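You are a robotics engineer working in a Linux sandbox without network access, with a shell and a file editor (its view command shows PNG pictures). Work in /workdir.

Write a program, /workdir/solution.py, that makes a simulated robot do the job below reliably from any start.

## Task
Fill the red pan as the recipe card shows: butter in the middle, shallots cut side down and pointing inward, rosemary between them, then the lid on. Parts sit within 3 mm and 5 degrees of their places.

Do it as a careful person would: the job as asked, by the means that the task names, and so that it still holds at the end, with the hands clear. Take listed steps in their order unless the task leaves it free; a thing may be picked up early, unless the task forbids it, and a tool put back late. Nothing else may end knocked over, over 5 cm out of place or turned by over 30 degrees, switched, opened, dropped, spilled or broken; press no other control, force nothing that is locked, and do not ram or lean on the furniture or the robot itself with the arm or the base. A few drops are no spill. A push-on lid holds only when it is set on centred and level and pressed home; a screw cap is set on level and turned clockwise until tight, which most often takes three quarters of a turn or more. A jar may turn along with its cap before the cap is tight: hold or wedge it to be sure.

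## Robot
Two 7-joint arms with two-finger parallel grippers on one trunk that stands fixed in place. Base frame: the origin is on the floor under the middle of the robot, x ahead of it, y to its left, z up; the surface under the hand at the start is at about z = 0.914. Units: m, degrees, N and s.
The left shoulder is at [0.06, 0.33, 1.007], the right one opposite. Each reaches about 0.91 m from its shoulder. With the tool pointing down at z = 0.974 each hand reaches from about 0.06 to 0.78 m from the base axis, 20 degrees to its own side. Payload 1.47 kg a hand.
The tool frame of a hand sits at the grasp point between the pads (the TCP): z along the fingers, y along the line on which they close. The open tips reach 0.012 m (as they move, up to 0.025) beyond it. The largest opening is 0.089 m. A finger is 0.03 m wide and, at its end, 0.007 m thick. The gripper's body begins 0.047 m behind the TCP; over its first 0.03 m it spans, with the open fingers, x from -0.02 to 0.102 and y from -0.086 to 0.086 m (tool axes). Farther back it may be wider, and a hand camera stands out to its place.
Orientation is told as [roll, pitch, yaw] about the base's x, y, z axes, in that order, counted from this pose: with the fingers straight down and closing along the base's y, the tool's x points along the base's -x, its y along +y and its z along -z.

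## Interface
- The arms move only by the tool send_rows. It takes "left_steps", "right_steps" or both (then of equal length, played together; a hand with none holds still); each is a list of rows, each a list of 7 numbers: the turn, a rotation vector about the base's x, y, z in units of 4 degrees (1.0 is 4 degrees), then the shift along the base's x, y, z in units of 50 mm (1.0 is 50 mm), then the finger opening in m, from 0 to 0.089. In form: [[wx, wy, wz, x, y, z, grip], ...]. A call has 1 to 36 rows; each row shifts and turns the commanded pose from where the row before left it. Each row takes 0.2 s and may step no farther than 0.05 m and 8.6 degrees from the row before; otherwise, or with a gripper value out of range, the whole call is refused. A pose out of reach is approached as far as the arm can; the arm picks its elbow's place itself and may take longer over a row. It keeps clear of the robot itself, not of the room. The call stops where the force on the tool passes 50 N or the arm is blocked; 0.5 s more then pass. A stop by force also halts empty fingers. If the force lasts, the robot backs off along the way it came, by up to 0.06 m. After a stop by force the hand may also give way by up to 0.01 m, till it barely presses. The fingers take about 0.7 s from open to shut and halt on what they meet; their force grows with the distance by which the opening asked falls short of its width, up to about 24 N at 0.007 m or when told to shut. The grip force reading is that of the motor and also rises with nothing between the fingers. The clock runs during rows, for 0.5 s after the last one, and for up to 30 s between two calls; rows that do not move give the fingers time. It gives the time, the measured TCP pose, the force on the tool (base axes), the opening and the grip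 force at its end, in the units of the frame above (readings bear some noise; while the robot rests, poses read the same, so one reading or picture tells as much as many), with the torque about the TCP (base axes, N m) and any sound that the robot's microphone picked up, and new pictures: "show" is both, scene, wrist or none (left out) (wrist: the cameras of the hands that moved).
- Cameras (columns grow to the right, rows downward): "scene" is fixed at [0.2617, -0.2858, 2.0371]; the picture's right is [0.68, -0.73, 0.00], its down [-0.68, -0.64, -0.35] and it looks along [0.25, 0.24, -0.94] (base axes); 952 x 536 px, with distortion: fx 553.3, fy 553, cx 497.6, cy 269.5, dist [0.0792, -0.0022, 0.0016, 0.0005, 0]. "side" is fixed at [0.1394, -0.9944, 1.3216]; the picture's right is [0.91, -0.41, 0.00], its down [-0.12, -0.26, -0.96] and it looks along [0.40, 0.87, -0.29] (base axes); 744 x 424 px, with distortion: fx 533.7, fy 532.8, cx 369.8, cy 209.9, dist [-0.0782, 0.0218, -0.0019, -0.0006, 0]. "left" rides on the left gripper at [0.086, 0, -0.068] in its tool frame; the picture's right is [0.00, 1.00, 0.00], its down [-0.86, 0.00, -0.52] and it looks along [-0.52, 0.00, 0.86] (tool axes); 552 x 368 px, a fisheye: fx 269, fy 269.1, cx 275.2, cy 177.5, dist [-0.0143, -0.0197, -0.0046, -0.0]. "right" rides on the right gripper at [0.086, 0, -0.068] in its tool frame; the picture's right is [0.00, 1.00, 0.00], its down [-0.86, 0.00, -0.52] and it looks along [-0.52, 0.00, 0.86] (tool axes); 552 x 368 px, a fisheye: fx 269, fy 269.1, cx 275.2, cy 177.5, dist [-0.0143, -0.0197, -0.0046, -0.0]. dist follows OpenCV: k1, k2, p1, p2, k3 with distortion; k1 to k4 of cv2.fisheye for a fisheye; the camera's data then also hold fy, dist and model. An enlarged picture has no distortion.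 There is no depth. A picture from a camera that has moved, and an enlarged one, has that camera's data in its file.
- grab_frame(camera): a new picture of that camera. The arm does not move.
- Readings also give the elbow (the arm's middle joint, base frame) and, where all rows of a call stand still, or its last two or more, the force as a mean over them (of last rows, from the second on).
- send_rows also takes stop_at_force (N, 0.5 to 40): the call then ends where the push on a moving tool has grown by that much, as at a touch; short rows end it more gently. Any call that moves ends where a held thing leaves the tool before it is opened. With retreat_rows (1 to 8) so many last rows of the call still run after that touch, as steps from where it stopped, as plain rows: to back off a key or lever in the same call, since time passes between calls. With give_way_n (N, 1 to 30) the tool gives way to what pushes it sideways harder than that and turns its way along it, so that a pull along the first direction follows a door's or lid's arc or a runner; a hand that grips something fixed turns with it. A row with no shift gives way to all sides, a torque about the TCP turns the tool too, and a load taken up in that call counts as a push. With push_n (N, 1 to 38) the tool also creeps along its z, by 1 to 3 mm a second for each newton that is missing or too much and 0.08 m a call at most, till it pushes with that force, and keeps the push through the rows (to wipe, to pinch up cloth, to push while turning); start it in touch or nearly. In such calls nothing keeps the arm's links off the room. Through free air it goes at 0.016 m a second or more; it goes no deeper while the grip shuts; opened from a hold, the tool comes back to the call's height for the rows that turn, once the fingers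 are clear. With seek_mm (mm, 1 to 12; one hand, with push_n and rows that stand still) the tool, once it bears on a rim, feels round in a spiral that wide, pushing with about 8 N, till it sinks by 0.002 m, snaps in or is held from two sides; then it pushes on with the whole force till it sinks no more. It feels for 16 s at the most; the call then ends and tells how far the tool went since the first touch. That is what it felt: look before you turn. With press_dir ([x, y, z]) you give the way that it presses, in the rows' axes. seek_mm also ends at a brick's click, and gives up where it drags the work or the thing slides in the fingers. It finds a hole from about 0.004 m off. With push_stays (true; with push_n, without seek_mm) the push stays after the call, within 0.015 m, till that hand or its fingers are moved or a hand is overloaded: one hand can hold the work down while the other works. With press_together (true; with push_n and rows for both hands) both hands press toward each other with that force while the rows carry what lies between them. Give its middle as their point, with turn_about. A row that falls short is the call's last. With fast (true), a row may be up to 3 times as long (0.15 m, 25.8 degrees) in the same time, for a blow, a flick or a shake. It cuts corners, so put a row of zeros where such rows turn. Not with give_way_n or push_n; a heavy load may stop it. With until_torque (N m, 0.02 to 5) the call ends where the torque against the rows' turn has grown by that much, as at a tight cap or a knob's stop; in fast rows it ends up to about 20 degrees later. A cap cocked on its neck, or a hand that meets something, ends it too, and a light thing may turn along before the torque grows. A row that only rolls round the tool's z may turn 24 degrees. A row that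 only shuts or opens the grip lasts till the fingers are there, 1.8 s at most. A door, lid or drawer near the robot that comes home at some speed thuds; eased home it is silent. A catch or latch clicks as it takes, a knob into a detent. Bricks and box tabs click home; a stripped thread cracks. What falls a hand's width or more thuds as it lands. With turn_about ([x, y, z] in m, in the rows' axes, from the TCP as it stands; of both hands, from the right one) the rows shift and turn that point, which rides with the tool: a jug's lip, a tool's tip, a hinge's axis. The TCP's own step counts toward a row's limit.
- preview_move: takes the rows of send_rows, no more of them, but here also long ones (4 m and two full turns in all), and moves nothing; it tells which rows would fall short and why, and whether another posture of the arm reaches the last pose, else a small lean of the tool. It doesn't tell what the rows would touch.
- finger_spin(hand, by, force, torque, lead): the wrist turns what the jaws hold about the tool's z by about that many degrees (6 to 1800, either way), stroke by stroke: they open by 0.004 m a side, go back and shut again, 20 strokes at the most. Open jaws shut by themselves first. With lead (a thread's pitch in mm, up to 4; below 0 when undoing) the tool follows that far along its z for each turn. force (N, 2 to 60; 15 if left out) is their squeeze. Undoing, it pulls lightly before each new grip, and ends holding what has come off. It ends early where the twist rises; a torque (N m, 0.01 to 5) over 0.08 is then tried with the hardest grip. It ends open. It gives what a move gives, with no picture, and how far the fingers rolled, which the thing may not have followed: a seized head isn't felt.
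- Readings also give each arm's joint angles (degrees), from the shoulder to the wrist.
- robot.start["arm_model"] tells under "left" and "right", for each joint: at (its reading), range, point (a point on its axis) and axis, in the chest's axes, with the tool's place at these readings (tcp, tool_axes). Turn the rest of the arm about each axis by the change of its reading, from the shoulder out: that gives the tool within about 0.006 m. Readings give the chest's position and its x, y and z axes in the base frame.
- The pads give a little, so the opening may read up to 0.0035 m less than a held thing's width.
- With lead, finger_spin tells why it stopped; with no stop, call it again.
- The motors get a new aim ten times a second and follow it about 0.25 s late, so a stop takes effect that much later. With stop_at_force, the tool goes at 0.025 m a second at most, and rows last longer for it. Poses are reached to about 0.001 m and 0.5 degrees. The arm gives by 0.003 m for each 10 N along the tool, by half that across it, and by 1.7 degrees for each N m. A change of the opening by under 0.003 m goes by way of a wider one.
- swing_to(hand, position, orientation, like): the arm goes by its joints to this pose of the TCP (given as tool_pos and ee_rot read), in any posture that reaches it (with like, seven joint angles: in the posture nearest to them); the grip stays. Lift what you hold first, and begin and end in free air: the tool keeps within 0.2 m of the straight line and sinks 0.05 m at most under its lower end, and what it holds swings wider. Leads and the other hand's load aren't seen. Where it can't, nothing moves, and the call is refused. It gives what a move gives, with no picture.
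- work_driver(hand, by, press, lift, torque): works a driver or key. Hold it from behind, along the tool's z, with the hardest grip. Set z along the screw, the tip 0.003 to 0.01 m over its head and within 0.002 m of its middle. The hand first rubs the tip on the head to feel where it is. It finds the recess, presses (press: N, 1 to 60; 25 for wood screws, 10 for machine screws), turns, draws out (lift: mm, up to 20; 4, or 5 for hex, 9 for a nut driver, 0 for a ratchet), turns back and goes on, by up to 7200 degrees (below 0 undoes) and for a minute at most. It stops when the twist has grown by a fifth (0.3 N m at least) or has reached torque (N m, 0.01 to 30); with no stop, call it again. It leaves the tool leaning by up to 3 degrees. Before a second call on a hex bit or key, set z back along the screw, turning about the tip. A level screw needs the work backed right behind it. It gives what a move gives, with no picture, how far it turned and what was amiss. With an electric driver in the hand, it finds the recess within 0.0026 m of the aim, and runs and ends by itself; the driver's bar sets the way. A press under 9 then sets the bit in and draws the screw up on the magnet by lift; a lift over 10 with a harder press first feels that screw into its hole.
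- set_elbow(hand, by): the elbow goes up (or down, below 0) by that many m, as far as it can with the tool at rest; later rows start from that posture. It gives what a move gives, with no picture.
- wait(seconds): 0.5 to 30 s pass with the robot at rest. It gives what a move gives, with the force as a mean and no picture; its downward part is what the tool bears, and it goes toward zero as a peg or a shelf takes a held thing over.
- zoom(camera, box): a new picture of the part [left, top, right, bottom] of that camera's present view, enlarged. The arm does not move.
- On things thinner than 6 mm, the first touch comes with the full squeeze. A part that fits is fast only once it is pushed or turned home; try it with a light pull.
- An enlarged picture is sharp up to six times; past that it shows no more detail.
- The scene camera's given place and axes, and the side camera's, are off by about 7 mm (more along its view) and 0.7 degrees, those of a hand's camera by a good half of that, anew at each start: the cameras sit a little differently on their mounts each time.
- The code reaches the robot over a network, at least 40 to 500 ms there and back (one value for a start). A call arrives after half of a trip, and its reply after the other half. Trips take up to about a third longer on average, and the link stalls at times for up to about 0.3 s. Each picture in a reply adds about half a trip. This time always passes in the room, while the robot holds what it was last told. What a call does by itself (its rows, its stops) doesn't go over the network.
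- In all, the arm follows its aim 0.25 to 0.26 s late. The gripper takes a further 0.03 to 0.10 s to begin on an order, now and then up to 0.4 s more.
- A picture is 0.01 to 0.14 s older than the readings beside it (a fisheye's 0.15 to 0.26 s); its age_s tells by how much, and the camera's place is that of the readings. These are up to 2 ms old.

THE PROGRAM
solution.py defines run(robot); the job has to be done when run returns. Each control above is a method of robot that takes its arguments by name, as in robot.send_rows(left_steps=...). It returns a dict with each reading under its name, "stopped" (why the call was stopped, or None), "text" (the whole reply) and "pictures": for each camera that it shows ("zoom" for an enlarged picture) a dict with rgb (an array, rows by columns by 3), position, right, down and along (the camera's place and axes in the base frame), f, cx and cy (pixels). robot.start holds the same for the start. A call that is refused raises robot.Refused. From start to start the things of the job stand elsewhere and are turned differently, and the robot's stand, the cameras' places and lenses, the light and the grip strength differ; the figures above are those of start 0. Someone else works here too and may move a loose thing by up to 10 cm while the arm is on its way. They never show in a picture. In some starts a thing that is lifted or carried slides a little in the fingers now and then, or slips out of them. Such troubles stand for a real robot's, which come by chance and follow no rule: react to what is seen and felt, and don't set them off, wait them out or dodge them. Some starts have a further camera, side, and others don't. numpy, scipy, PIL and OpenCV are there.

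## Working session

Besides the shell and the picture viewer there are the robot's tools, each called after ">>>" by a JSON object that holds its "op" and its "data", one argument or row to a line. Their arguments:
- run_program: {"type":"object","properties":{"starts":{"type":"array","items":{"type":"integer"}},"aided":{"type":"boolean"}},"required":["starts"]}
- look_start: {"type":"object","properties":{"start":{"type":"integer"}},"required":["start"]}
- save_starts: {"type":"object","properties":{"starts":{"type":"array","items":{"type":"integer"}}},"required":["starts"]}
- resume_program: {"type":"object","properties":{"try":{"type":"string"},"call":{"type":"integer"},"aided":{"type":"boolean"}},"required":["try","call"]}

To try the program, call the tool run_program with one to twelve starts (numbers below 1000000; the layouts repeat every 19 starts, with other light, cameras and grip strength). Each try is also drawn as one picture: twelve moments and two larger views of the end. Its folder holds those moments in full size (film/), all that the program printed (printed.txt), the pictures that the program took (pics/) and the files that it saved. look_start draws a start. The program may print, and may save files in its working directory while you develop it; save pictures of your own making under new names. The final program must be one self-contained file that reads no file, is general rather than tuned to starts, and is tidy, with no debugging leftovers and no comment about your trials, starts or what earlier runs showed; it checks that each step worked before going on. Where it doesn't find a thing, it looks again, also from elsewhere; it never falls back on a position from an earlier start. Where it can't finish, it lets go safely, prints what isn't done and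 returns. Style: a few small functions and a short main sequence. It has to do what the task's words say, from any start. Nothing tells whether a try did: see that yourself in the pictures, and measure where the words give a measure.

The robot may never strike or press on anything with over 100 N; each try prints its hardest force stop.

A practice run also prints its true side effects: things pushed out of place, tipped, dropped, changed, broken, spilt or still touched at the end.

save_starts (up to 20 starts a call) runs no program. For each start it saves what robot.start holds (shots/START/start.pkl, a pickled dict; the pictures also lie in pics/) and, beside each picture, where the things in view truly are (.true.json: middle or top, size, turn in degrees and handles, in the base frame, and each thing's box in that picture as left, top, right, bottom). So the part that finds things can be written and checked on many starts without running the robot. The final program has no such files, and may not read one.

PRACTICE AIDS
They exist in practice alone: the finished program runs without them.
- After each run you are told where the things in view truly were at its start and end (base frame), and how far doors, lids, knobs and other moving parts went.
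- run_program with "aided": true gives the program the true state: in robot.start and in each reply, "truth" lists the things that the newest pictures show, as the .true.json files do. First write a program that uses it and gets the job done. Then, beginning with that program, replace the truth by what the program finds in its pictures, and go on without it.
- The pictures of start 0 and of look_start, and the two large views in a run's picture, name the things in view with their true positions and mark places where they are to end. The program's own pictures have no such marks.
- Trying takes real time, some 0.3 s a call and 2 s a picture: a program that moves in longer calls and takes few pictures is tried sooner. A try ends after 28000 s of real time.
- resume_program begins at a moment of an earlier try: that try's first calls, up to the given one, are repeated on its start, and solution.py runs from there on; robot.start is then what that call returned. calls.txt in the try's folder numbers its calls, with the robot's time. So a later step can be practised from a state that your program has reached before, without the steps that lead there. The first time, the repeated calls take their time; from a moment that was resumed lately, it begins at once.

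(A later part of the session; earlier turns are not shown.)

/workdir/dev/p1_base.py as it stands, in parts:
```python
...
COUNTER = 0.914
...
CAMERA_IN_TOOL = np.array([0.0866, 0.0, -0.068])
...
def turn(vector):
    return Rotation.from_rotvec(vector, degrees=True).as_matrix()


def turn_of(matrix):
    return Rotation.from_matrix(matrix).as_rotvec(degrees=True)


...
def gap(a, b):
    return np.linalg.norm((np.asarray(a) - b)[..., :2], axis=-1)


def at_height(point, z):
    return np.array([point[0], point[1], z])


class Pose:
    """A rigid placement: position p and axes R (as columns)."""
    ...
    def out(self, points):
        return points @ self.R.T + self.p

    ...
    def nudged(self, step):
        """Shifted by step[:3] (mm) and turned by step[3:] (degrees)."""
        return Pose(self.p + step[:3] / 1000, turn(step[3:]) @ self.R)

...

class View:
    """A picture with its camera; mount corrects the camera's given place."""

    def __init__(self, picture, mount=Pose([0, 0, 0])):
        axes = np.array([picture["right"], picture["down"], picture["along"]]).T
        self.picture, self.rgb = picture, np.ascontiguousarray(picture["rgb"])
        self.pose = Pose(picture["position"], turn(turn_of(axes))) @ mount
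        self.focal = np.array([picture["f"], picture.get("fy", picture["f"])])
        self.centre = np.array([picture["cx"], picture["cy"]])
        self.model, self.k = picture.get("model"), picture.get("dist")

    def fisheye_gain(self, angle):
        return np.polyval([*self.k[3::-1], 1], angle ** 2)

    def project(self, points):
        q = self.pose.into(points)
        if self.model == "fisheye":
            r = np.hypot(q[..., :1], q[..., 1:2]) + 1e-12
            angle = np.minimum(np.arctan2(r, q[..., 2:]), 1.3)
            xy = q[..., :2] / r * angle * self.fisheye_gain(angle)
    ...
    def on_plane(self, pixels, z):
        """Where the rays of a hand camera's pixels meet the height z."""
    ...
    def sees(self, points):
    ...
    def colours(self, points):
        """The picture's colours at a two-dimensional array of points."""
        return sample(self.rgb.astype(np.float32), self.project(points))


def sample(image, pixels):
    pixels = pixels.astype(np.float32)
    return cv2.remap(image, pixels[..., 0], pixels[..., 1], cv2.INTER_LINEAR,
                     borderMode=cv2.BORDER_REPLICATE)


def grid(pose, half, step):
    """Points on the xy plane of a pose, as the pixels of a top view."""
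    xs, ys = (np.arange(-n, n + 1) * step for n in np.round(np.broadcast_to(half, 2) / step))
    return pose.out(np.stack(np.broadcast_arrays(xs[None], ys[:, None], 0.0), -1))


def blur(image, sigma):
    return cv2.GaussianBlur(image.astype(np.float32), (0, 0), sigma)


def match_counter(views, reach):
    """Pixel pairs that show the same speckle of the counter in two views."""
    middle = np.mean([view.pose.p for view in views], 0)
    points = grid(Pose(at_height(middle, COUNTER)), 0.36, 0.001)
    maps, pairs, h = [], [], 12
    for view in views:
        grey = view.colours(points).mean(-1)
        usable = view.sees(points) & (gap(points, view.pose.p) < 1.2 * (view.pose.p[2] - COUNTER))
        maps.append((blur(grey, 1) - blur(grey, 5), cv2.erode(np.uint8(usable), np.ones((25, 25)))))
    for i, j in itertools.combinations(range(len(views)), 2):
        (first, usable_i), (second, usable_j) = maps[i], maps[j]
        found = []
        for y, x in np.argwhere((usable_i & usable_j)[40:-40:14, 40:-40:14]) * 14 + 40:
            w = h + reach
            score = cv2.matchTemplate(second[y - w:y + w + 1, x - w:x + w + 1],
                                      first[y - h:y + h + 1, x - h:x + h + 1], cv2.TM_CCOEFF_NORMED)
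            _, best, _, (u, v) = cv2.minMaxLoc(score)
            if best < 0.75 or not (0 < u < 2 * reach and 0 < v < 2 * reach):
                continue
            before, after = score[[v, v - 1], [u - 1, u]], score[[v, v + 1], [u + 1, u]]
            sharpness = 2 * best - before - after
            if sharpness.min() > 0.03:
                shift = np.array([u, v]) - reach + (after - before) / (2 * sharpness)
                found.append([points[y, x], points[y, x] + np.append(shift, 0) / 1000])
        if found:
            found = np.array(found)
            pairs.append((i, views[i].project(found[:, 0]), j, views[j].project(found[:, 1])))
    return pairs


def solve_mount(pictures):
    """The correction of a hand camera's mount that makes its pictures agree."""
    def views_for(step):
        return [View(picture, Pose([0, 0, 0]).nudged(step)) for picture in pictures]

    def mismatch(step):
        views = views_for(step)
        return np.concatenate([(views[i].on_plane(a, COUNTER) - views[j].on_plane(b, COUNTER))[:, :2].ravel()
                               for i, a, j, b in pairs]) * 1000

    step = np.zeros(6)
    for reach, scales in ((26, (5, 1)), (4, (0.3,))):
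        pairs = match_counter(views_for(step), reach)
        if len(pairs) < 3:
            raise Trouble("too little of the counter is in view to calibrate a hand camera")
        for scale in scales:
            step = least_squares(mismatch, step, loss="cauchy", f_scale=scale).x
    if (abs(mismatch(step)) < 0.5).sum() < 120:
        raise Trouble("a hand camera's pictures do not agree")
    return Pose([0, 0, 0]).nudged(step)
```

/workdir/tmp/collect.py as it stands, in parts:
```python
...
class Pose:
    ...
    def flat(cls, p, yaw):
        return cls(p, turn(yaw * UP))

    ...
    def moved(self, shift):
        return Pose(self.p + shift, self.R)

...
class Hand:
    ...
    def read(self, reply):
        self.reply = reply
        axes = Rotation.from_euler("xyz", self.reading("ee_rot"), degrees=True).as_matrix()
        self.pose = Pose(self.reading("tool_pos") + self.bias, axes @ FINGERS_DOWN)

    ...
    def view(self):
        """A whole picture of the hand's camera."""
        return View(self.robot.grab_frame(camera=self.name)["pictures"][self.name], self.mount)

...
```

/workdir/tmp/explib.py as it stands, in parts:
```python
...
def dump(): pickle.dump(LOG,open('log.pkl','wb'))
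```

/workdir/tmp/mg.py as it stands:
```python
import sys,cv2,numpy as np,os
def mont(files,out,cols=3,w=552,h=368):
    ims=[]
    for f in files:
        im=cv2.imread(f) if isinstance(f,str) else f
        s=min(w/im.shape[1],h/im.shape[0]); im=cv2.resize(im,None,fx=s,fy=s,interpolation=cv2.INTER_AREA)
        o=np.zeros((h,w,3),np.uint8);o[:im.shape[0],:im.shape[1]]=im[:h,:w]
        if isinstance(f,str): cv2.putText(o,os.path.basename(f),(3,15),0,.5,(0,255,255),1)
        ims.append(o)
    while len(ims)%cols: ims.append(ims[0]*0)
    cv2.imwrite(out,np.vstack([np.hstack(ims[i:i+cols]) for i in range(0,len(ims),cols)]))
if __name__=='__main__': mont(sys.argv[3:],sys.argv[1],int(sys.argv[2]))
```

View /workdir/tmp/a.png

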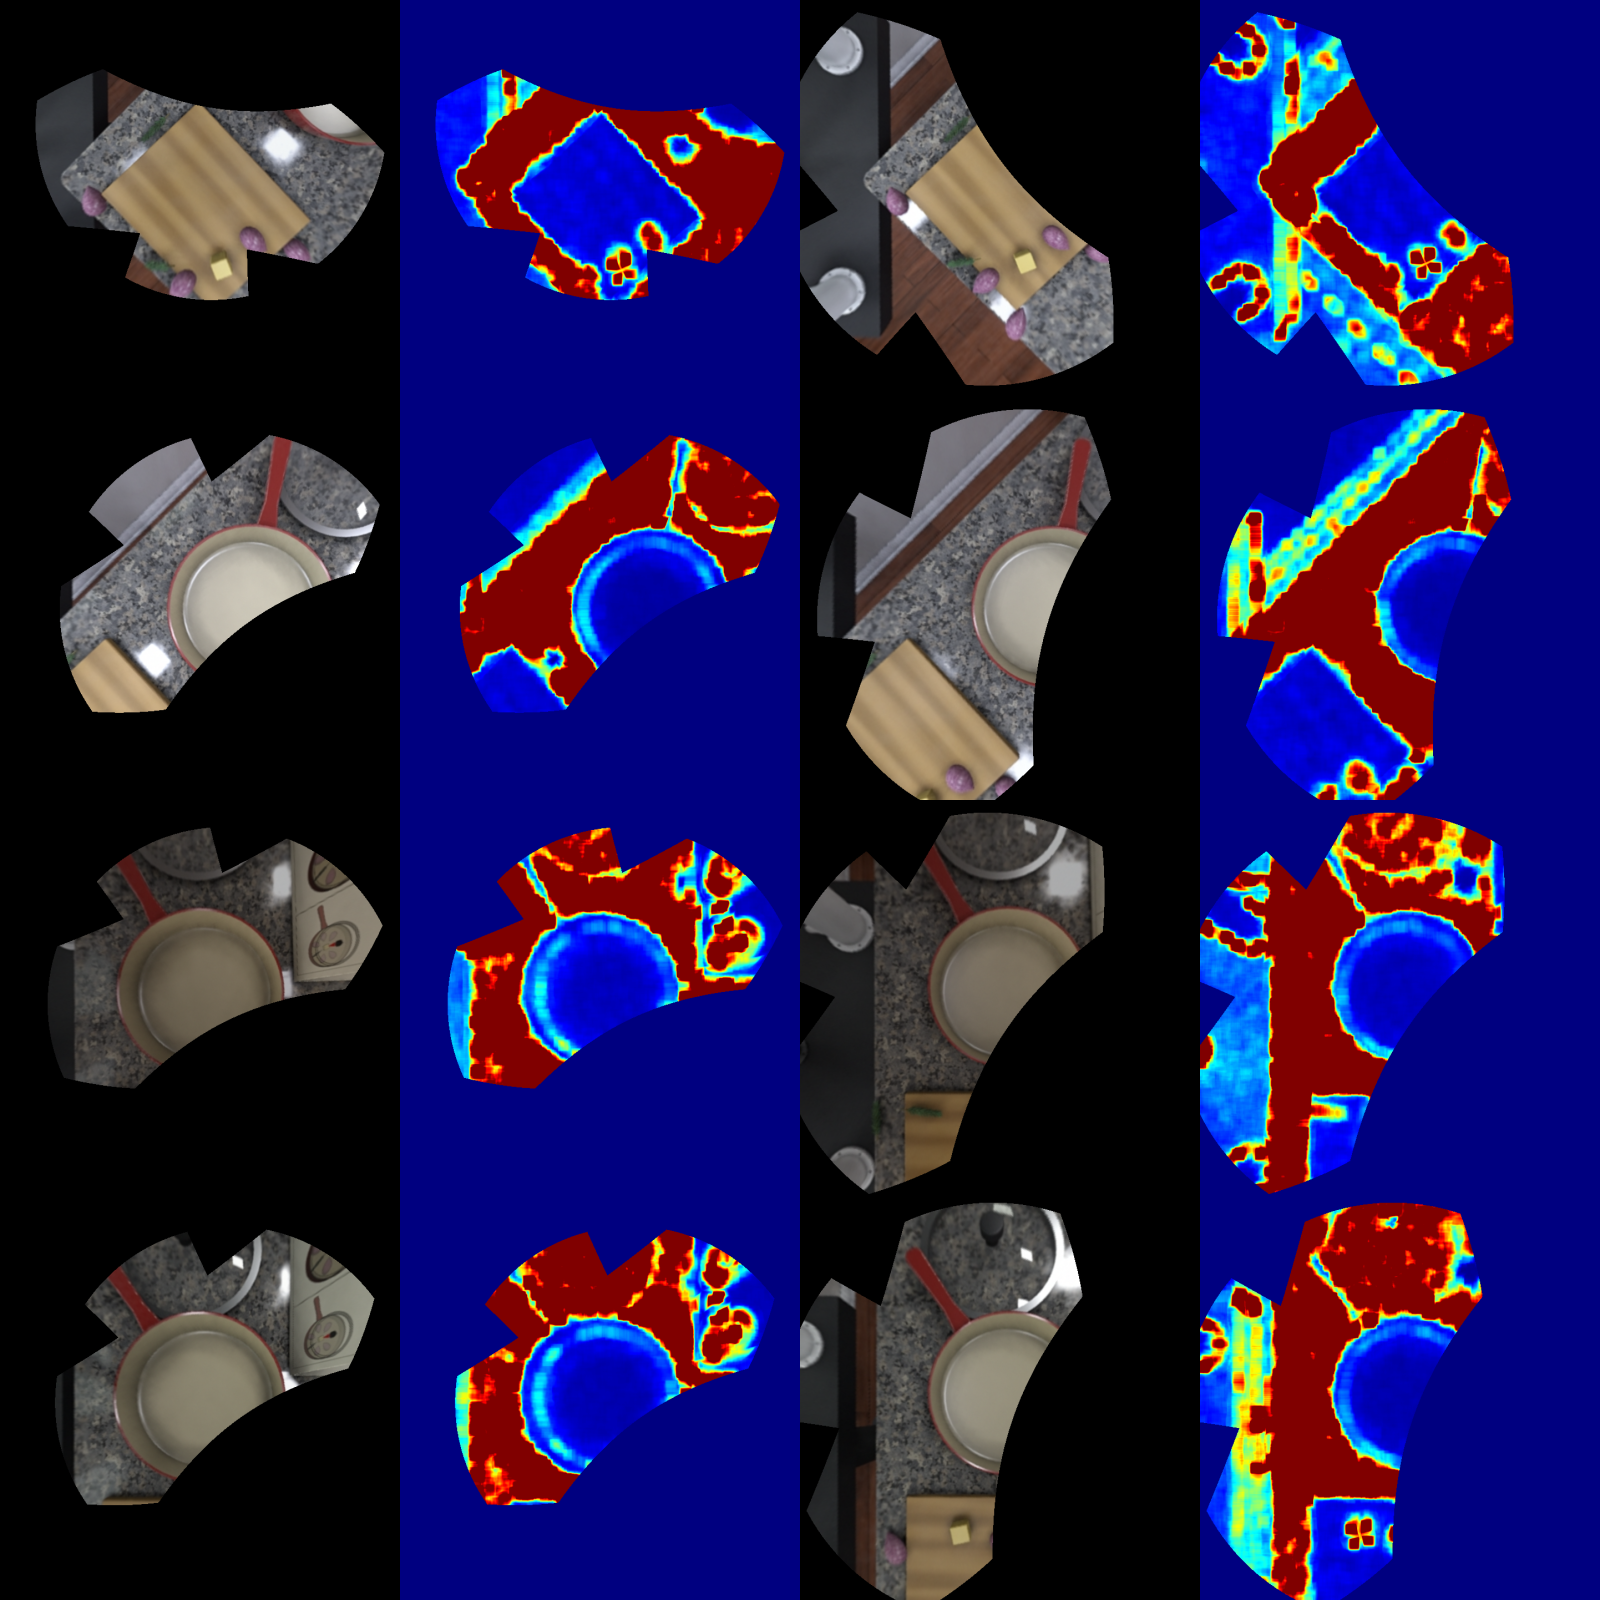

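```bash
cd /workdir && python - <<'E'
s=open('dev/p1_base.py').read()
a=s.index('class View:');b=s.index('    def fisheye_gain')
s=s[:a]+'''class View:
    """A picture with its camera; mount and white correct its given place and colours."""

    def __init__(self, picture, mount=Pose([0, 0, 0]), white=1.0):
        axes = np.array([picture["right"], picture["down"], picture["along"]]).T
        self.picture, self.rgb = picture, np.ascontiguousarray(picture["rgb"] / white, np.float32)
        self.pose = Pose(picture["position"], turn(turn_of(axes))) @ mount
        self.focal = np.array([picture["f"], picture.get("fy", picture["f"])])
        self.centre = np.array([picture["cx"], picture["cy"]])
        self.model, self.k = picture.get("model"), picture.get("dist")

'''+s[b:]
s=s.replace("return sample(self.rgb.astype(np.float32), self.project(points))","return sample(self.rgb, self.project(points))")
a=s.index('def match_counter');b=s.index('    for i, j in itertools.combinations')
s=s[:a]+'''def speckles(view, points):
    """The fine pattern in a top view of the counter, and where it shows bare granite."""
    grey = view.colours(points).mean(-1)
    pattern = (blur(grey, 1) - blur(grey, 5)) / (blur(grey, 8) + 1)
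    near = gap(points, view.pose.p) < 1.3 * (view.pose.p[2] - COUNTER)
    bare = view.sees(points) & near & (cv2.cornerMinEigenVal(pattern, 9) > 0.012 ** 2)
    bare = cv2.morphologyEx(np.uint8(bare), cv2.MORPH_CLOSE, np.ones((7, 7)))
    return pattern, cv2.erode(bare, np.ones((29, 29))) > 0


def match_counter(views, reach):
    """Pixel pairs that show the same speckle of the counter in two views."""
    middle = np.mean([view.pose.p for view in views], 0)
    points = grid(Pose(at_height(middle, COUNTER)), 0.36, 0.001)
    maps, pairs, h = [speckles(view, points) for view in views], [], 12
'''+s[b:]
s=s.replace("[40:-40:14, 40:-40:14]) * 14 + 40","[40:-40:10, 40:-40:10]) * 10 + 40")
s=s.replace('''    return Pose([0, 0, 0]).nudged(step)
''','''    views = views_for(step)
    granite = np.concatenate([sample(blur(views[i].rgb, 4), a[None])[0] for i, a, _, _ in pairs])
    return Pose([0, 0, 0]).nudged(step), np.median(granite, 0)
''')
s=s.replace('"""The correction of a hand camera\'s mount that makes its pictures agree."""','"""The correction of a hand camera\'s mount that makes its pictures agree, and the granite\'s colour."""')
open('dev/p1_base.py','w').write(s)
E
cat > tmp/ld.py <<'E'
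import sys,pickle,numpy as np,cv2,os,time
exec(open('/workdir/dev/p1_base.py').read())
sys.path.insert(0,'/workdir/tmp')
from mg import mont
S=[1,2,4,8,9,12,14,16,26,30]
MODE=os.environ.get('MODE','A')
def load(s,run='008'):
    d=pickle.load(open(f'/workdir/runs/{run}_start{s}/log.pkl','rb'))
    if MODE=='A':
        for h in('left','right'):
            es=[e for e in d['log'] if e['hand']==h]
            off=np.mean([np.array(e['pic']['position'])-Pose(*e['tool']).out(CAMERA_IN_TOOL) for e in es if e['tag']=='cal'],0)
            for e in es: e['pic']=dict(e['pic'],position=np.array(e['pic']['position'])-off)
    return d
def mounts(s):
    f=f'/workdir/tmp/mount{MODE}{s}.pkl'
    if not os.path.exists(f):
        d=load(s);m={}
        for h in('left','right'):
            M,w=solve_mount([e['pic'] for e in d['log'] if e['tag']=='cal' and e['hand']==h]);m[h]=(M.p,M.R,w)
        pickle.dump(m,open(f,'wb'))
    return {h:(Pose(*v[:2]),v[2]) for h,v in pickle.load(open(f,'rb')).items()}
E
rm tmp/mount*.pkl
cat > tmp/a1.py <<'E'
exec(open('/workdir/tmp/ld.py').read())
for s in S:
    t=time.time();m=mounts(s);d=load(s)
    for h in m:
        vs=[View(e['pic'],m[h][0]) for e in d['log'] if e['tag']=='cal' and e['hand']==h]
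        pairs=match_counter(vs,4)
        r=np.concatenate([(vs[i].on_plane(a, COUNTER) - vs[j].on_plane(b, COUNTER))[:, :2].ravel() for i, a, j, b in pairs]) * 1000
        print(s,h,np.round(m[h][0].p*1000,1),np.round(turn_of(m[h][0].R),2),m[h][1].round(),len(pairs),len(r)//2,np.median(abs(r)).round(3),(abs(r)<.5).mean().round(2))
E
(MODE=A python tmp/a1.py > tmp/A.txt &  MODE=B python tmp/a1.py > tmp/B.txt; wait); paste -d'\n' tmp/A.txt tmp/B.txt
```

```text
1 left [-1.   1.1 -1. ] [-0.02 -0.27  0.3 ] [85. 86. 83.] 10 2435 0.202 0.93
1 left [-1.   1.5 -1.8] [-0.02 -0.28  0.3 ] [85. 86. 83.] 10 2431 0.202 0.93
1 right [1.6 3.2 0.5] [-0.36 -0.12  0.45] [81. 79. 74.] 10 2594 0.153 0.92
1 right [1.6 2.6 1.4] [-0.36 -0.12  0.45] [81. 78. 74.] 10 2597 0.153 0.92
2 left [1.3 0.7 2.6] [-0.18 -0.34  0.72] [86. 84. 83.] 10 1831 0.14 0.93
2 left [1.3 1.1 2. ] [-0.18 -0.34  0.73] [86. 84. 82.] 10 1837 0.14 0.93
2 right [-2.  -1.3 10.8] [ 0.06 -0.31  0.15] [74. 73. 71.] 10 1818 0.125 0.96
2 right [-2.  -1.8 11.7] [ 0.06 -0.31  0.15] [74. 73. 71.] 10 1820 0.124 0.96
4 left [ 3.7 -3.1 -2.1] [ 0.2   0.18 -0.17] [99. 91. 83.] 10 1662 0.11 0.96
4 left [ 3.7 -2.7 -2.8] [ 0.2   0.18 -0.17] [99. 91. 83.] 10 1662 0.11 0.96
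4 right [-2.1 -2.8  8.9] [-0.03  0.15  0.05] [89. 84. 80.] 10 2049 0.175 0.92
4 right [-2.1 -3.3  9.7] [-0.03  0.15  0.05] [89. 84. 80.] 10 2049 0.176 0.92
8 left [2.7 4.2 3.4] [ 0.17 -0.05  0.14] [81. 80. 78.] 10 1601 0.156 0.92
8 left [2.7 4.6 2.8] [ 0.17 -0.05  0.15] [81. 80. 78.] 10 1601 0.156 0.92
8 right [ 4.9 -0.1  4.2] [ 0.2   0.15 -0.05] [77. 75. 74.] 10 1756 0.146 0.96
8 right [ 4.9 -0.6  5. ] [ 0.2   0.15 -0.06] [77. 75. 74.] 10 1752 0.145 0.96
9 left [ 0.9 -3.7 -6.2] [-0.26 -0.1  -0.09] [94. 90. 85.] 10 2150 0.162 0.92
9 left [ 0.9 -3.3 -6.8] [-0.26 -0.1  -0.09] [94. 90. 85.] 10 2153 0.163 0.92
9 right [-1.  -0.5 -5. ] [-0.02  0.26  0.18] [112. 105. 100.] 10 1938 0.184 0.91
9 right [-1.  -0.9 -4.3] [-0.02  0.26  0.18] [112. 105. 100.] 10 1936 0.184 0.91
12 left [-1.9  0.9  4.6] [ 0.28  0.17 -0.04] [103.  98.  96.] 10 2139 0.173 0.89
12 left [-1.9  1.3  3.9] [ 0.28  0.17 -0.04] [103.  98.  96.] 10 2139 0.173 0.88
12 right [3.3 2.7 3. ] [ 0.36 -0.1  -0.09] [86. 78. 74.] 10 1681 0.147 0.93
12 right [3.3 2.2 3.8] [ 0.36 -0.1  -0.08] [86. 78. 74.] 10 1680 0.147 0.93
14 left [ 2.8 -2.5 -3.6] [ 0.36 -0.08  0.01] [85. 83. 81.] 10 1681 0.137 0.94
14 left [ 2.8 -2.2 -4.2] [ 0.36 -0.08  0.01] [85. 83. 81.] 10 1681 0.138 0.94
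14 right [-2.   3.   7.8] [ 0.39 -0.01  0.02] [79. 76. 74.] 10 1571 0.145 0.94
14 right [-2.   2.6  8.5] [ 0.39 -0.01  0.02] [79. 76. 74.] 10 1570 0.146 0.94
16 left [-3.6  4.5  0.8] [-0.26 -0.28  0.18] [97. 91. 85.] 10 2281 0.245 0.71
16 left [-3.6  4.9  0.3] [-0.26 -0.28  0.18] [97. 90. 85.] 10 2282 0.245 0.71
16 right [-3.5  1.4  5.1] [ 0.57 -0.09  0.12] [60. 56. 53.] 10 1753 0.137 0.95
16 right [-3.5  1.   5.8] [ 0.57 -0.09  0.12] [60. 56. 53.] 10 1752 0.137 0.95
26 left [3.7 1.7 7.4] [-0.32 -0.02 -0.33] [87. 86. 90.] 10 1549 0.13 0.93
26 left [3.7 2.2 6.6] [-0.31 -0.02 -0.33] [87. 86. 90.] 10 1549 0.128 0.93
26 right [-0.8 -4.1  5.4] [0.19 0.11 0.14] [100. 100. 103.] 10 3079 0.156 0.93
26 right [-0.8 -4.6  6.3] [0.18 0.11 0.14] [100. 100. 103.] 10 3079 0.155 0.93
30 left [-0.4 -1.5  5.7] [-0.07  0.04 -0.29] [88. 86. 85.] 10 1641 0.126 0.93
30 left [-0.4 -1.2  5.2] [-0.07  0.03 -0.29] [88. 86. 85.] 10 1641 0.126 0.93
30 right [ 3.8 -3.3 -0.3] [ 0.21 -0.3   0.58] [94. 89. 86.] 10 1907 0.195 0.89
30 right [ 3.8 -3.7  0.4] [ 0.21 -0.3   0.58] [94. 89. 86.] 10 1908 0.195 0.89
```

```bash
cd /workdir && cat > tmp/a4.py <<'E'
exec(open('/workdir/tmp/ld.py').read())
for s,h in ((16,'left'),(1,'left'),(30,'right'),(2,'right'),(4,'left'),(9,'right')):
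    m=mounts(s);d=load(s)
    pics=[e['pic'] for e in d['log'] if e['tag']=='cal' and e['hand']==h]
    vs=[View(p,m[h][0]) for p in pics]
    pairs=match_counter(vs,4)
    def res(x,mode):
        vv=[]
        for n,p in enumerate(pics):
            v=vs[n];v.pose=Pose(p['position'],turn(turn_of(np.array([p["right"], p["down"], p["along"]]).T)))@Pose([0,0,0]).nudged(x[:6])
            v.focal=np.array([p['f'],p['fy']]);v.centre=np.array([p['cx'],p['cy']]);v.k=np.array(p['dist'])
            if mode==1: v.focal=v.focal*(1+x[6:8]/100);v.centre=v.centre+x[8:10];v.k=v.k+[x[10]/100,0,0,0]
            if mode==2: v.pose=v.pose.moved(x[6+3*n:9+3*n]/1000)
            if mode==3: v.pose=v.pose.nudged(np.r_[0,0,0,x[6:8],0])
        return np.concatenate([(vs[i].on_plane(a, COUNTER) - vs[j].on_plane(b, COUNTER))[:, :2].ravel() for i, a, j, b in pairs]+[x[6:]*1e-3*(mode==2)]) * 1000
    x0=np.r_[m[h][0].p*1000,turn_of(m[h][0].R)]
    for mode,n in((0,0),(1,5),(2,15),(3,2)):
        r=least_squares(res,np.r_[x0,np.zeros(n)],args=(mode,),loss='cauchy',f_scale=.3)
        print(s,h,mode,np.median(abs(r.fun)).round(3),r.x.round(2))
E
python tmp/a4.py
```

```text
16 left 0 0.244 [-3.55  4.51  0.82 -0.27 -0.29  0.18]
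16 left 1 0.27 [-3.78  5.3   1.52  0.14  0.09  0.17 -0.01 -0.38  1.51 -1.28  0.1 ]
16 left 2 0.004 [ 5.4000e-01 -6.0000e+01  2.6803e+02 -4.0000e-02 -4.0490e+01  6.6500e+01
 -5.0000e-02 -5.8990e+01 -5.1250e+01  5.0000e-02  5.5120e+01  1.6000e-01
  9.9390e+01 -0.0000e+00 -5.1170e+01 -5.0000e-02 -6.1790e+01 -1.5000e-01
  5.0000e-02  6.1040e+01 -5.0000e+01]
16 left 3 0.224 [-3.67  4.51  0.97 -0.26 -0.27  0.19  0.07 -0.03]
1 left 0 0.198 [-1.03  1.07 -0.92 -0.01 -0.27  0.3 ]
1 left 1 0.164 [-1.05  0.12 -1.49  0.08 -0.08  0.32  0.24  0.18  0.85 -1.17 -0.35]
1 left 2 0.0 [ 3.4400e+00 -9.1490e+01  2.5233e+02  1.0000e-02  4.7000e-01 -9.1000e-01
  3.4830e+01 -7.7560e+01 -4.9050e+01 -0.0000e+00  6.9320e+01  1.7000e-01
  7.3880e+01 -0.0000e+00 -4.9480e+01 -3.3050e+01 -9.0920e+01 -1.6000e-01
 -0.0000e+00  0.0000e+00 -4.9540e+01]
1 left 3 0.198 [-1.02  1.1  -0.93 -0.01 -0.27  0.29  0.02  0.02]
30 right 0 0.195 [ 3.84 -3.33 -0.27  0.21 -0.3   0.58]
30 right 1 0.168 [ 3.96 -3.71 -1.29  0.04 -0.03  0.6   0.23  0.35  1.28  0.47 -0.07]
30 right 2 0.003 [-2.0100e+00 -8.4770e+01  3.0593e+02  1.7000e-01  2.9300e+01 -4.8530e+01
  2.0000e-02 -5.7450e+01 -2.3400e+00 -2.0000e-02  6.2000e+01  4.7760e+01
  9.9140e+01  0.0000e+00  1.0000e-01  2.0000e-02 -5.9350e+01  4.4460e+01
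 -2.0000e-02  6.3530e+01 -1.4900e+00]
30 right 3 0.174 [ 3.79 -3.41 -0.45  0.19 -0.28  0.57 -0.09 -0.04]
2 right 0 0.125 [-2.   -1.27 10.79  0.06 -0.31  0.15]
2 right 1 0.097 [-2.01 -1.2  10.2   0.06 -0.07  0.15  0.21  0.15  1.    0.03 -0.1 ]
2 right 2 0.001 [ 1.5300e+01 -8.5700e+01  3.1261e+02  3.0000e-02  6.1400e+00 -1.0450e+01
  0.0000e+00 -8.3380e+01 -1.9700e+00 -1.9360e+01  5.4920e+01  4.9260e+01
  8.8450e+01 -0.0000e+00 -1.3800e+00  0.0000e+00 -6.1300e+01  5.1100e+01
 -0.0000e+00  3.0760e+01  1.2000e-01]
2 right 3 0.125 [-2.   -1.27 10.79  0.06 -0.31  0.15  0.   -0.  ]
4 left 0 0.111 [ 3.67 -3.14 -2.13  0.2   0.18 -0.17]
4 left 1 0.105 [ 3.65 -3.38 -2.23  0.17  0.28 -0.15  0.06  0.03  0.47 -0.1  -0.15]
4 left 2 0.089 [ 3.58 -3.52 -0.97  0.19  0.16 -0.12 -0.08 -0.31  0.06 -0.15  0.18  0.12
  0.22  0.12 -0.15 -0.01 -0.52  0.11  0.07  0.04 -0.18]
4 left 3 0.109 [ 3.65 -3.13 -2.17  0.19  0.18 -0.17  0.02  0.02]
9 right 0 0.183 [-1.01 -0.51 -5.01 -0.02  0.26  0.18]
9 right 1 0.162 [-1.07 -1.52 -6.38 -0.02  0.43  0.18  0.42  0.5   0.69 -0.7  -0.28]
9 right 2 0.005 [ 2.7000e-01 -8.6460e+01  3.0524e+02 -1.0000e-01 -1.9250e+01  3.2500e+01
 -9.0000e-02 -6.2280e+01 -3.3900e+00  9.0000e-02  5.7820e+01  4.8500e+01
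  9.4860e+01 -0.0000e+00 -2.9100e+00 -9.0000e-02 -6.0330e+01  4.5250e+01
  9.0000e-02  5.9470e+01  5.0000e-02]
9 right 3 0.167 [-1.01 -0.58 -5.05 -0.03  0.28  0.16 -0.08 -0.01]
```

```bash
cd /workdir && cat > tmp/a5.py <<'E'
exec(open('/workdir/tmp/ld.py').read())
outs=[]
for s in S:
    m=mounts(s);d=load(s)
    for e in [e for e in d['log'] if e['tag']=='part' and 'butter' in e['t']['name']][:1]:
        v=View(e['pic'],*m['left']);c=blur(v.rgb,1);n=c/(c.mean(-1,keepdims=True)+.05)
        r,g,b=np.moveaxis(n,-1,0)
        px=v.project(np.array(e['t']['centre'])).astype(int);x,y=np.clip(px,90,278)
        sl=np.s_[y-90:y+90,x-90:x+90]
        J=lambda f,a,b:cv2.applyColorMap(np.uint8(np.clip((f[sl]-a)/(b-a),0,1)*255),cv2.COLORMAP_JET)
        outs+=[e['pic']['rgb'][sl][...,::-1],J(2*g-r-b,0,.5),J(g-.7*r-.3*b,-.1,.15)]
mont(outs,'tmp/a.png',6,300,300)
E
python tmp/a5.py
```

```text
(no output)
```

View /workdir/tmp/a.png

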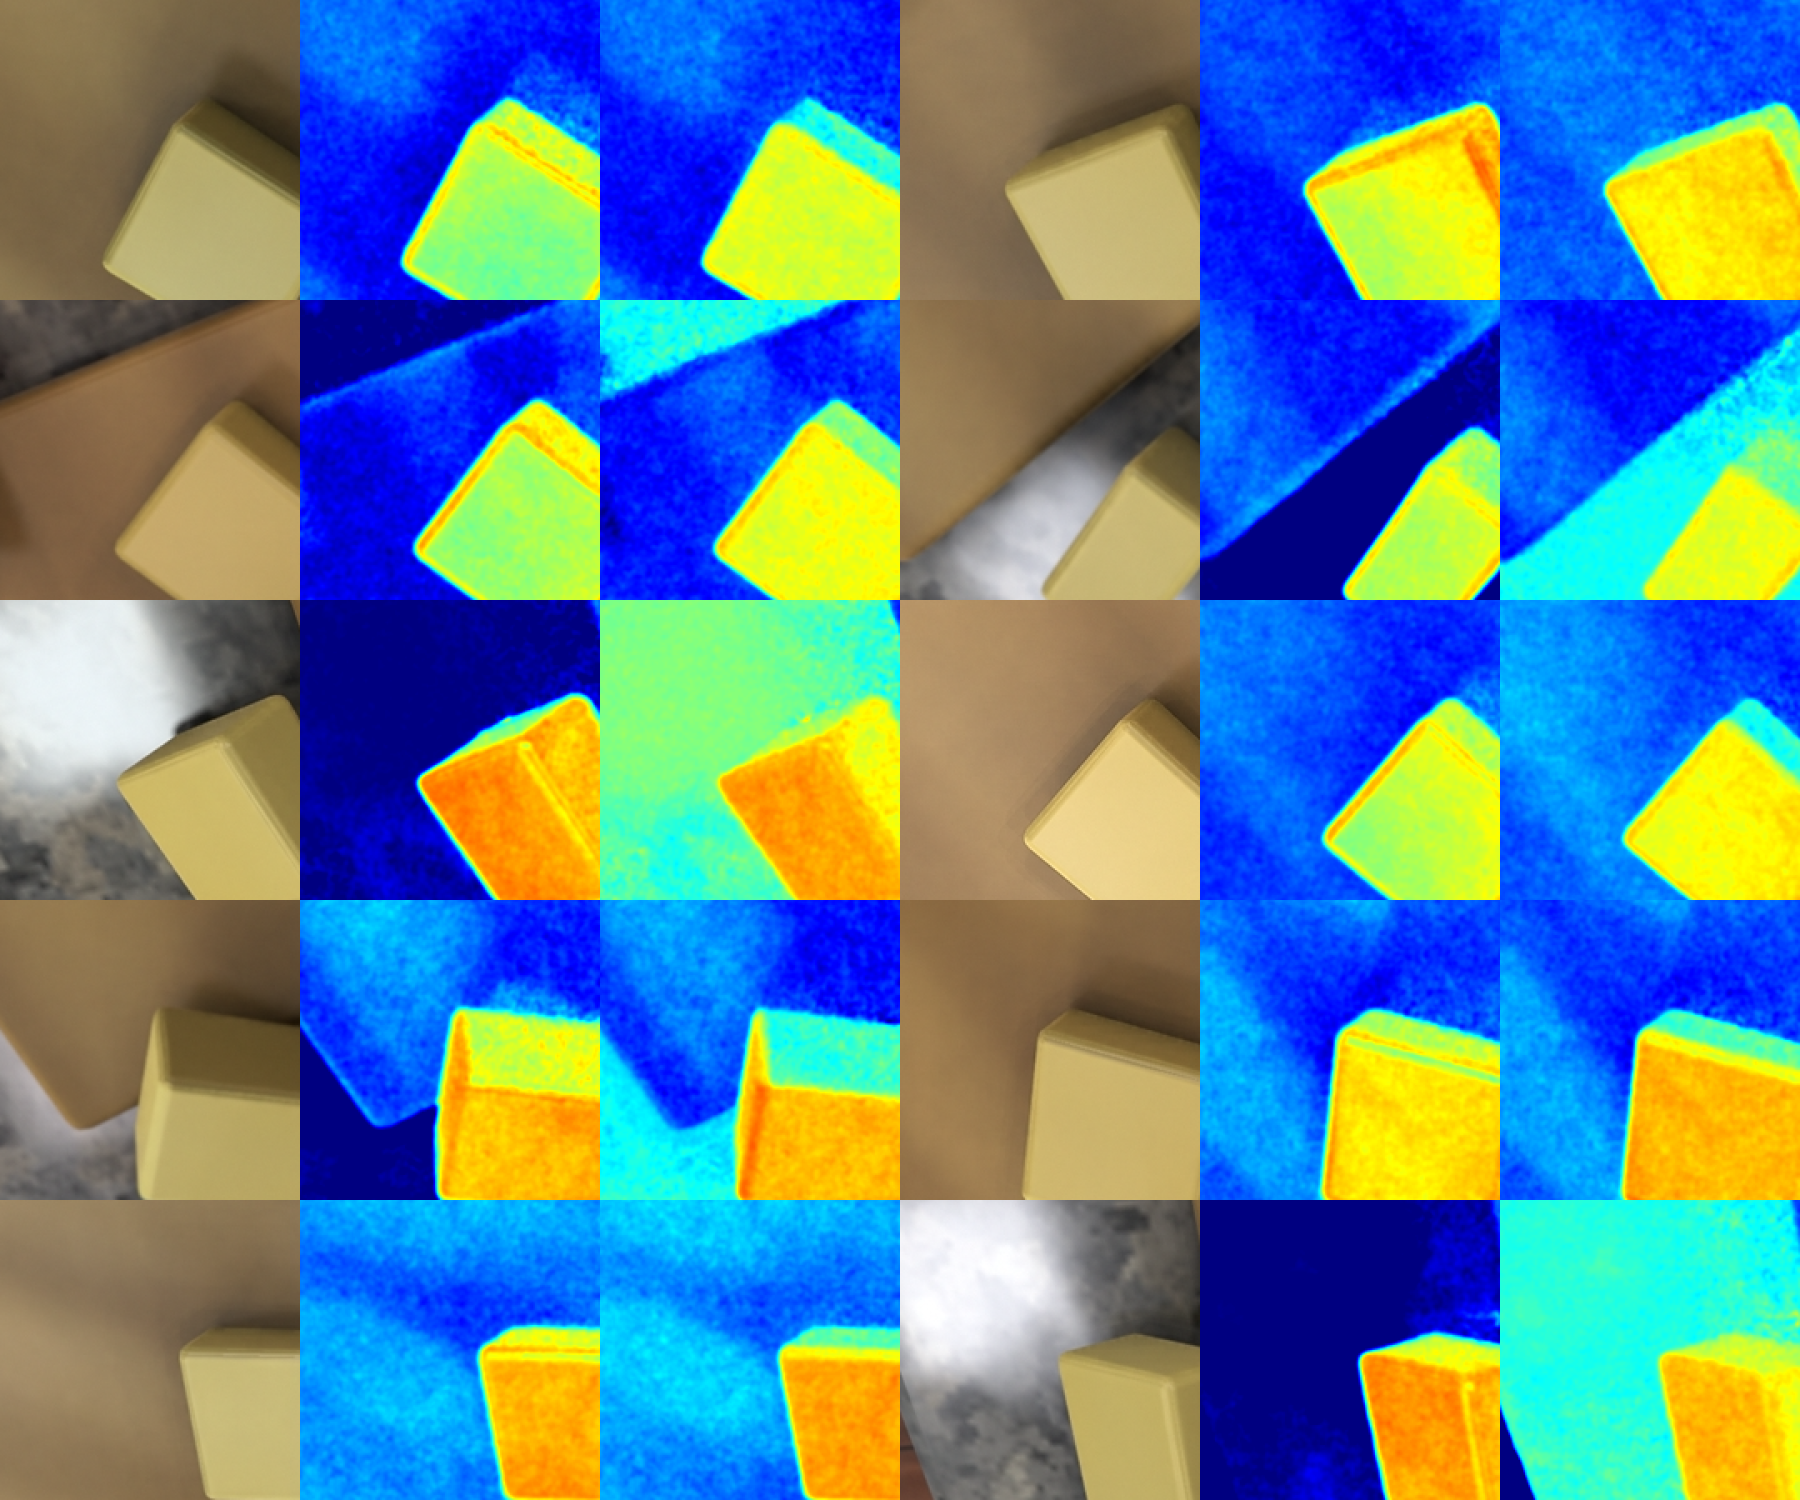

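```bash
cd /workdir && cat > tmp/a6.py <<'E'
exec(open('/workdir/tmp/ld.py').read())
m=mounts(1);d=load(1)
for e in [e for e in d['log'] if e['tag']=='part'][::3]:
    v=View(e['pic'],*m['left']);print(v.rgb.shape,v.focal,v.centre,v.model,v.project(np.array(e['t']['centre'])),np.linalg.norm(v.pose.p-e['t']['centre']),{k:v for k,v in e['pic'].items() if k not in('rgb','right','down','along','position')})
E
python tmp/a6.py
```

```text
(552, 552, 3) [655.2 655.2] [503.3 473.6] None [322.46473381 323.58096183] 0.18572384428565614 {'f': 655.2, 'cx': 503.3, 'cy': 473.6, 'age_s': 0.177}
(552, 552, 3) [637.8 637.8] [ 24.3 469.3] None [212.17260528 325.75979076] 0.18560249606695936 {'f': 637.8, 'cx': 24.3, 'cy': 469.3, 'age_s': 0.185}
(552, 552, 3) [648.9 648.9] [506.4 467.6] None [324.01983267 323.31237723] 0.18471607018408526 {'f': 648.9, 'cx': 506.4, 'cy': 467.6, 'age_s': 0.194}
(552, 552, 3) [629.3 629.3] [ 23.9 473. ] None [210.98128869 326.05185077] 0.18461665962861287 {'f': 629.3, 'cx': 23.9, 'cy': 473.0, 'age_s': 0.202}
(552, 552, 3) [648.9 648.9] [506.4 467.6] None [323.89448062 325.43899089] 0.1846397453398109 {'f': 648.9, 'cx': 506.4, 'cy': 467.6, 'age_s': 0.185}
(552, 552, 3) [632.2 632.2] [ 21.4 475.3] None [209.97695932 326.13306989] 0.1851675742297437 {'f': 632.2, 'cx': 21.4, 'cy': 475.3, 'age_s': 0.196}
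```

```bash
cd /workdir && cat > tmp/a7.py <<'E'
exec(open('/workdir/tmp/ld.py').read())
def shades(rgb):
    r, g, b = np.moveaxis(rgb / (rgb.mean(-1, keepdims=True) + 0.05), -1, 0)
    return {"shallot": b - g + 0.3 * np.minimum(r - g, 0.3) > 0.15,
            "butter": (2 * g - r - b > 0.21) & (g - r < 0.06) & (r - b > 0.25),
            "rosemary": g - np.maximum(r, b) > 0.1}
def outline(view,kind,near):
    mask=np.uint8(shades(blur(view.rgb,1))[kind])
    mask=cv2.morphologyEx(mask,cv2.MORPH_OPEN,np.ones((3,3)))
    cs=cv2.findContours(mask,cv2.RETR_EXTERNAL,cv2.CHAIN_APPROX_NONE)[0]
    c=max(cs,key=lambda c:cv2.pointPolygonTest(c,view.project(near).tolist(),True))
    return c[::4,0].astype(float)
def outside(px,corners):
    hull=corners[cv2.convexHull(corners.astype('f4'),returnPoints=False)[:,0]]
    e=np.roll(hull,-1,0)-hull;n=e[:,::-1]*[1,-1]/(np.linalg.norm(e,axis=1,keepdims=True)+1e-9)
    return (px@n.T-(hull*n).sum(1)).max(1)
X=np.array([-27,-26,-24,-21,-17,-12,-7,-2,3,8,13,18,23,27.])
def model(w,k,z0,x0,x1):
    a=np.radians(np.linspace(0,180,17));x=X.copy();x[0]=x0;x[-1]=x1
    return np.stack(np.broadcast_arrays(x[:,None],w[:,None]*np.cos(a),z0+k*w[:,None]*np.sin(a)),-1).reshape(-1,3)/1000
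if __name__=='__main__':
  obs=[]
  for s in S:
    m=mounts(s);d=load(s);E=[e for e in d['log'] if e['tag']=='part']
    for a,b in zip(E[::2],E[1::2]):
        t=a['t']
        if 'shallot' in t['name'] and t['tilt']==0 and t['centre'][2]>.93 and any(np.allclose(u['centre'],t['centre']) for u in b['truth']):
            vs=[View(e['pic'],*m['left']) for e in(a,b)];c=np.array(t['centre'])
            obs.append((s,t,vs,[outline(v,'shallot',c) for v in vs]))
            for v in vs: v.rgb=None
  print(len(obs))
  w0=np.array([0,5,9,12.5,15,16.5,17,16.5,15,12.5,10,7,3.5,.3])
  def res(x):
    P=model(x[:14],*x[14:18]);out=[]
    for n,(s,t,vs,cs) in enumerate(obs):
        q=x[18+3*n:21+3*n];pose=Pose.flat(at_height(t['centre'],.9355)+np.r_[q[:2]/1000,0],t['yaw']+q[2])
        for v,c in zip(vs,cs): out.append((outside(c,v.project(pose.out(P)))+.5)*.28)
    return np.concatenate(out+[x[18:]*.3])
  r=least_squares(res,np.r_[w0,1.1,-9.5,-27,27,np.zeros(3*len(obs))],loss='cauchy',f_scale=.4,max_nfev=40,diff_step=None)
  print(np.median(abs(r.fun)),r.x[:18].round(2))
  for n,o in enumerate(obs): print(o[0],o[1]['yaw'],r.x[18+3*n:21+3*n].round(2))
  print(r.x[18:].reshape(-1,3).std(0))
E
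(MODE=A python tmp/a7.py > tmp/A.txt &  MODE=B python tmp/a7.py > tmp/B.txt; wait); paste tmp/A.txt tmp/B.txt
```

```text
22	22
0.12806770296940387 [  3.28   5.99   9.43  12.42  14.52  16.23  16.65  16.39  15.52  13.78	0.12804959364391225 [  3.42   6.43   9.63  12.57  14.59  16.27  16.66  16.36  15.49  13.7
  11.36   7.91   4.1    1.36   1.13  -9.39 -26.64  26.6 ]	  11.26   7.77  -3.31   1.36   1.13  -9.39 -26.82  26.42]
1 53.0 [-0.58  0.22  0.18]	1 53.0 [-0.2  -0.91  0.18]
1 -137.0 [-1.13 -0.08  0.12]	1 -137.0 [-0.99 -1.48  0.1 ]
2 -132.0 [-1.24 -0.04 -0.09]	2 -132.0 [-2.52 -0.9  -0.17]
2 56.0 [-0.56 -0.68  0.13]	2 56.0 [-1.62 -1.22  0.12]
4 -179.0 [-0.02 -0.15 -1.32]	4 -179.0 [ 0.93 -0.15 -1.35]
4 22.0 [-0.71 -0.71  0.42]	4 22.0 [ 0.58 -0.63  0.42]
4 -13.0 [-0.61 -0.41 -0.61]	4 -13.0 [ 0.69 -0.45 -0.61]
8 -112.0 [-0.8  -0.31 -0.36]	8 -112.0 [-0.31 -1.4  -0.35]
9 93.0 [-0.84 -0.23  0.28]	9 93.0 [-1.5   0.5   0.27]
9 -15.0 [-1.11  0.42 -0.31]	9 -15.0 [-1.59  0.92 -0.31]
9 100.0 [-1.16 -0.19  0.3 ]	9 100.0 [-1.84  0.53  0.3 ]
9 -30.0 [-0.94 -0.26 -0.08]	9 -30.0 [-1.44  0.2  -0.08]
12 -89.0 [-0.35 -0.46  0.15]	12 -89.0 [-0.5   0.62  0.15]
12 86.0 [-0.4  -0.17  0.51]	12 86.0 [-0.54  1.28  0.54]
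14 13.0 [-0.7  -0.22 -0.57]	14 13.0 [-0.3  -1.22 -0.56]
14 32.0 [-0.33  0.1  -0.14]	14 32.0 [ 0.05 -0.84 -0.13]
16 -81.0 [ 0.11 -0.09  0.11]	16 -81.0 [-0.43 -1.09  0.12]
16 130.0 [-0.61 -0.74 -0.17]	16 130.0 [-1.3  -1.44 -0.16]
26 139.0 [-0.76  0.73  0.99]	26 139.0 [-1.32 -0.47  1.  ]
26 41.0 [-0.31  0.19 -0.58]	26 41.0 [-0.6  -1.02 -0.56]
30 21.0 [-0.34 -0.42  0.27]	30 21.0 [0.43 0.49 0.28]
30 -133.0 [-0.4  -0.68 -0.8 ]	30 -133.0 [ 0.08  0.03 -0.81]
[0.35120118 0.36406865 0.49387766]	[0.89449743 0.8231358  0.49849386]
```

```bash
cd /workdir && cat > tmp/a8.py <<'E'
exec(open('/workdir/tmp/ld.py').read())
for s in S:
    d=load(s);K=[e for e in d['log'] if e['tag']=='knob'];L=[e for e in d['log'] if e['tag']=='lid']
    for k,l in zip(K,L):
        a,b=View(k['pic']),View(l['pic']);H,W=a.rgb.shape[:2]
        px=np.stack(np.meshgrid(np.arange(W),np.arange(H)),-1).astype(float)
        P=a.on_plane(px,COUNTER);q=b.project(P)
        A=blur(a.rgb.mean(-1),3);A=A-blur(A,15);G=b.rgb.mean(-1)
        def res(x):
            B=blur(cv2.remap(G,np.float32(q[...,0]+x[0]),np.float32(q[...,1]+x[1]),cv2.INTER_CUBIC),2);B=B-blur(B,15);return (B*x[2]-A)[20:-20:4,20:-20:4].ravel()
        r=least_squares(res,[.1,.1,1],diff_step=None,x_scale=1,loss='soft_l1',f_scale=3,jac=lambda x:np.stack([(res(x+e*.2)-res(x-e*.2))/.4 for e in np.eye(3)],1))
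        print(s,q[H//2,W//2].round(),r.x.round(2),np.round((a.pose.p-b.pose.p)*1000,2),end=' | ')
    print()
E
python tmp/a8.py
```

```text
1 [187. 105.] [-0.45 -0.53  0.88] [0. 0. 0.] | 1 [356. 103.] [-0.51 -0.52  1.01] [0. 0. 0.] | 
2 [186. 109.] [-0.47 -0.53  0.93] [0.  0.  0.1] | 2 [370. 109.] [-0.47 -0.51  0.89] [0. 0. 0.] | 
4 [192. 115.] [-0.51 -0.54  0.87] [0. 0. 0.] | 4 [368. 108.] [-0.46 -0.64  0.96] [0.  0.1 0. ] | 
8 [179. 111.] [-0.43 -0.55  1.  ] [0.  0.  0.1] | 8 [354. 112.] [-0.48 -0.51  0.96] [0. 0. 0.] | 
9 [190. 113.] [-0.47 -0.5   0.97] [0. 0. 0.] | 9 [359. 116.] [-0.5  -0.63  1.11] [-0.1  0.   0. ] | 
12 [186. 107.] [-0.53 -0.64  1.1 ] [-0.1  0.   0. ] | 12 [357. 111.] [-0.52 -0.59  1.18] [0. 0. 0.] | 
14 [186. 105.] [-0.4  -0.46  1.08] [0. 0. 0.] | 14 [366. 105.] [-0.52 -0.52  0.94] [0. 0. 0.] | 
16 [194. 107.] [-0.48 -0.52  1.  ] [-0.1  0.   0. ] | 16 [362. 108.] [-0.53 -0.52  0.9 ] [0. 0. 0.] | 
26 [188. 116.] [-0.42 -0.46  0.85] [0. 0. 0.] | 26 [362. 111.] [-0.54 -0.59  0.93] [0. 0. 0.] | 
30 [190. 119.] [-0.45 -0.51  0.99] [0. 0. 0.] | 30 [355. 120.] [-0.55 -0.58  0.86] [0. 0. 0.] | 
```

```bash
cd /workdir && python - <<'E'
s=open('dev/p1_base.py').read()
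s=s.replace('''        self.centre = np.array([picture["cx"], picture["cy"]])
        self.model, self.k = picture.get("model"), picture.get("dist")
''','''        self.model, self.k = picture.get("model"), picture.get("dist")
        self.centre = np.array([picture["cx"], picture["cy"]]) - (0.5 if self.model else 0)
''')
open('dev/p1_base.py','w').write(s)
E
rm tmp/mount*.pkl; sed -i 's/^for s in S:/for s in S[int(sys.argv[1])::2]:/' tmp/a1.py
(python tmp/a1.py 0 > tmp/A.txt &  python tmp/a1.py 1 > tmp/B.txt; wait); cat tmp/A.txt tmp/B.txt; sed -i 's/  print(r.x\[18:\].reshape(-1,3).std(0))/  print(r.x[18:].reshape(-1,3).mean(0),r.x[18:].reshape(-1,3).std(0))/' tmp/a7.py; python tmp/a7.py | (head -3; tail -1)
```

```text
1 left [-1.   0.8 -0.9] [ 0.07 -0.39  0.31] [85. 86. 83.] 10 2410 0.196 0.9
1 right [1.6 3.  0.5] [-0.28 -0.24  0.46] [82. 79. 75.] 10 2588 0.153 0.89
4 left [ 3.7 -3.4 -2.1] [ 0.27  0.05 -0.16] [99. 90. 83.] 10 1662 0.135 0.95
4 right [-2.  -3.   8.9] [0.04 0.03 0.05] [89. 84. 80.] 10 2036 0.172 0.89
9 left [ 0.9 -4.  -6.2] [-0.19 -0.22 -0.08] [94. 90. 85.] 10 2140 0.175 0.91
9 right [-1.  -0.8 -5. ] [0.06 0.15 0.17] [112. 105. 100.] 10 1921 0.183 0.91
14 left [ 2.8 -2.8 -3.6] [ 0.43 -0.2   0.02] [85. 83. 81.] 10 1685 0.15 0.93
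14 right [-1.9  2.8  7.8] [ 0.47 -0.13  0.02] [79. 76. 74.] 10 1564 0.158 0.93
26 left [3.8 1.4 7.5] [-0.25 -0.15 -0.33] [87. 86. 90.] 10 1546 0.145 0.91
26 right [-0.8 -4.3  5.4] [0.25 0.   0.13] [100. 100. 103.] 10 3072 0.158 0.92
2 left [1.3 0.4 2.6] [-0.11 -0.45  0.73] [86. 84. 83.] 10 1835 0.143 0.93
2 right [-2.  -1.6 10.8] [ 0.13 -0.43  0.15] [74. 73. 71.] 10 1812 0.141 0.94
8 left [2.7 4.  3.4] [ 0.24 -0.17  0.16] [81. 80. 78.] 10 1588 0.156 0.92
8 right [ 4.9 -0.4  4.2] [ 0.27  0.03 -0.05] [77. 75. 74.] 10 1743 0.155 0.93
12 left [-1.9  0.6  4.6] [ 0.36  0.05 -0.03] [103.  98.  96.] 10 2137 0.16 0.88
12 right [3.3 2.3 3. ] [ 0.42 -0.21 -0.09] [86. 78. 74.] 10 1678 0.161 0.91
16 left [-3.6  4.4  0.8] [-0.17 -0.4   0.19] [97. 91. 85.] 10 2271 0.271 0.69
16 right [-3.4  1.1  5.1] [ 0.65 -0.22  0.13] [60. 57. 54.] 10 1756 0.144 0.92
30 left [-0.4 -1.7  5.7] [ 0.01 -0.09 -0.28] [88. 86. 85.] 10 1636 0.128 0.91
30 right [ 3.8 -3.6 -0.3] [ 0.29 -0.41  0.57] [94. 89. 87.] 10 1902 0.195 0.85
22
0.1339836067932356 [  3.96   7.87  10.31  13.08  14.86  16.38  16.69  16.24  15.35  13.38
  10.91  -1.19   3.46   1.41   1.13  -9.59 -27.47  25.72]
```

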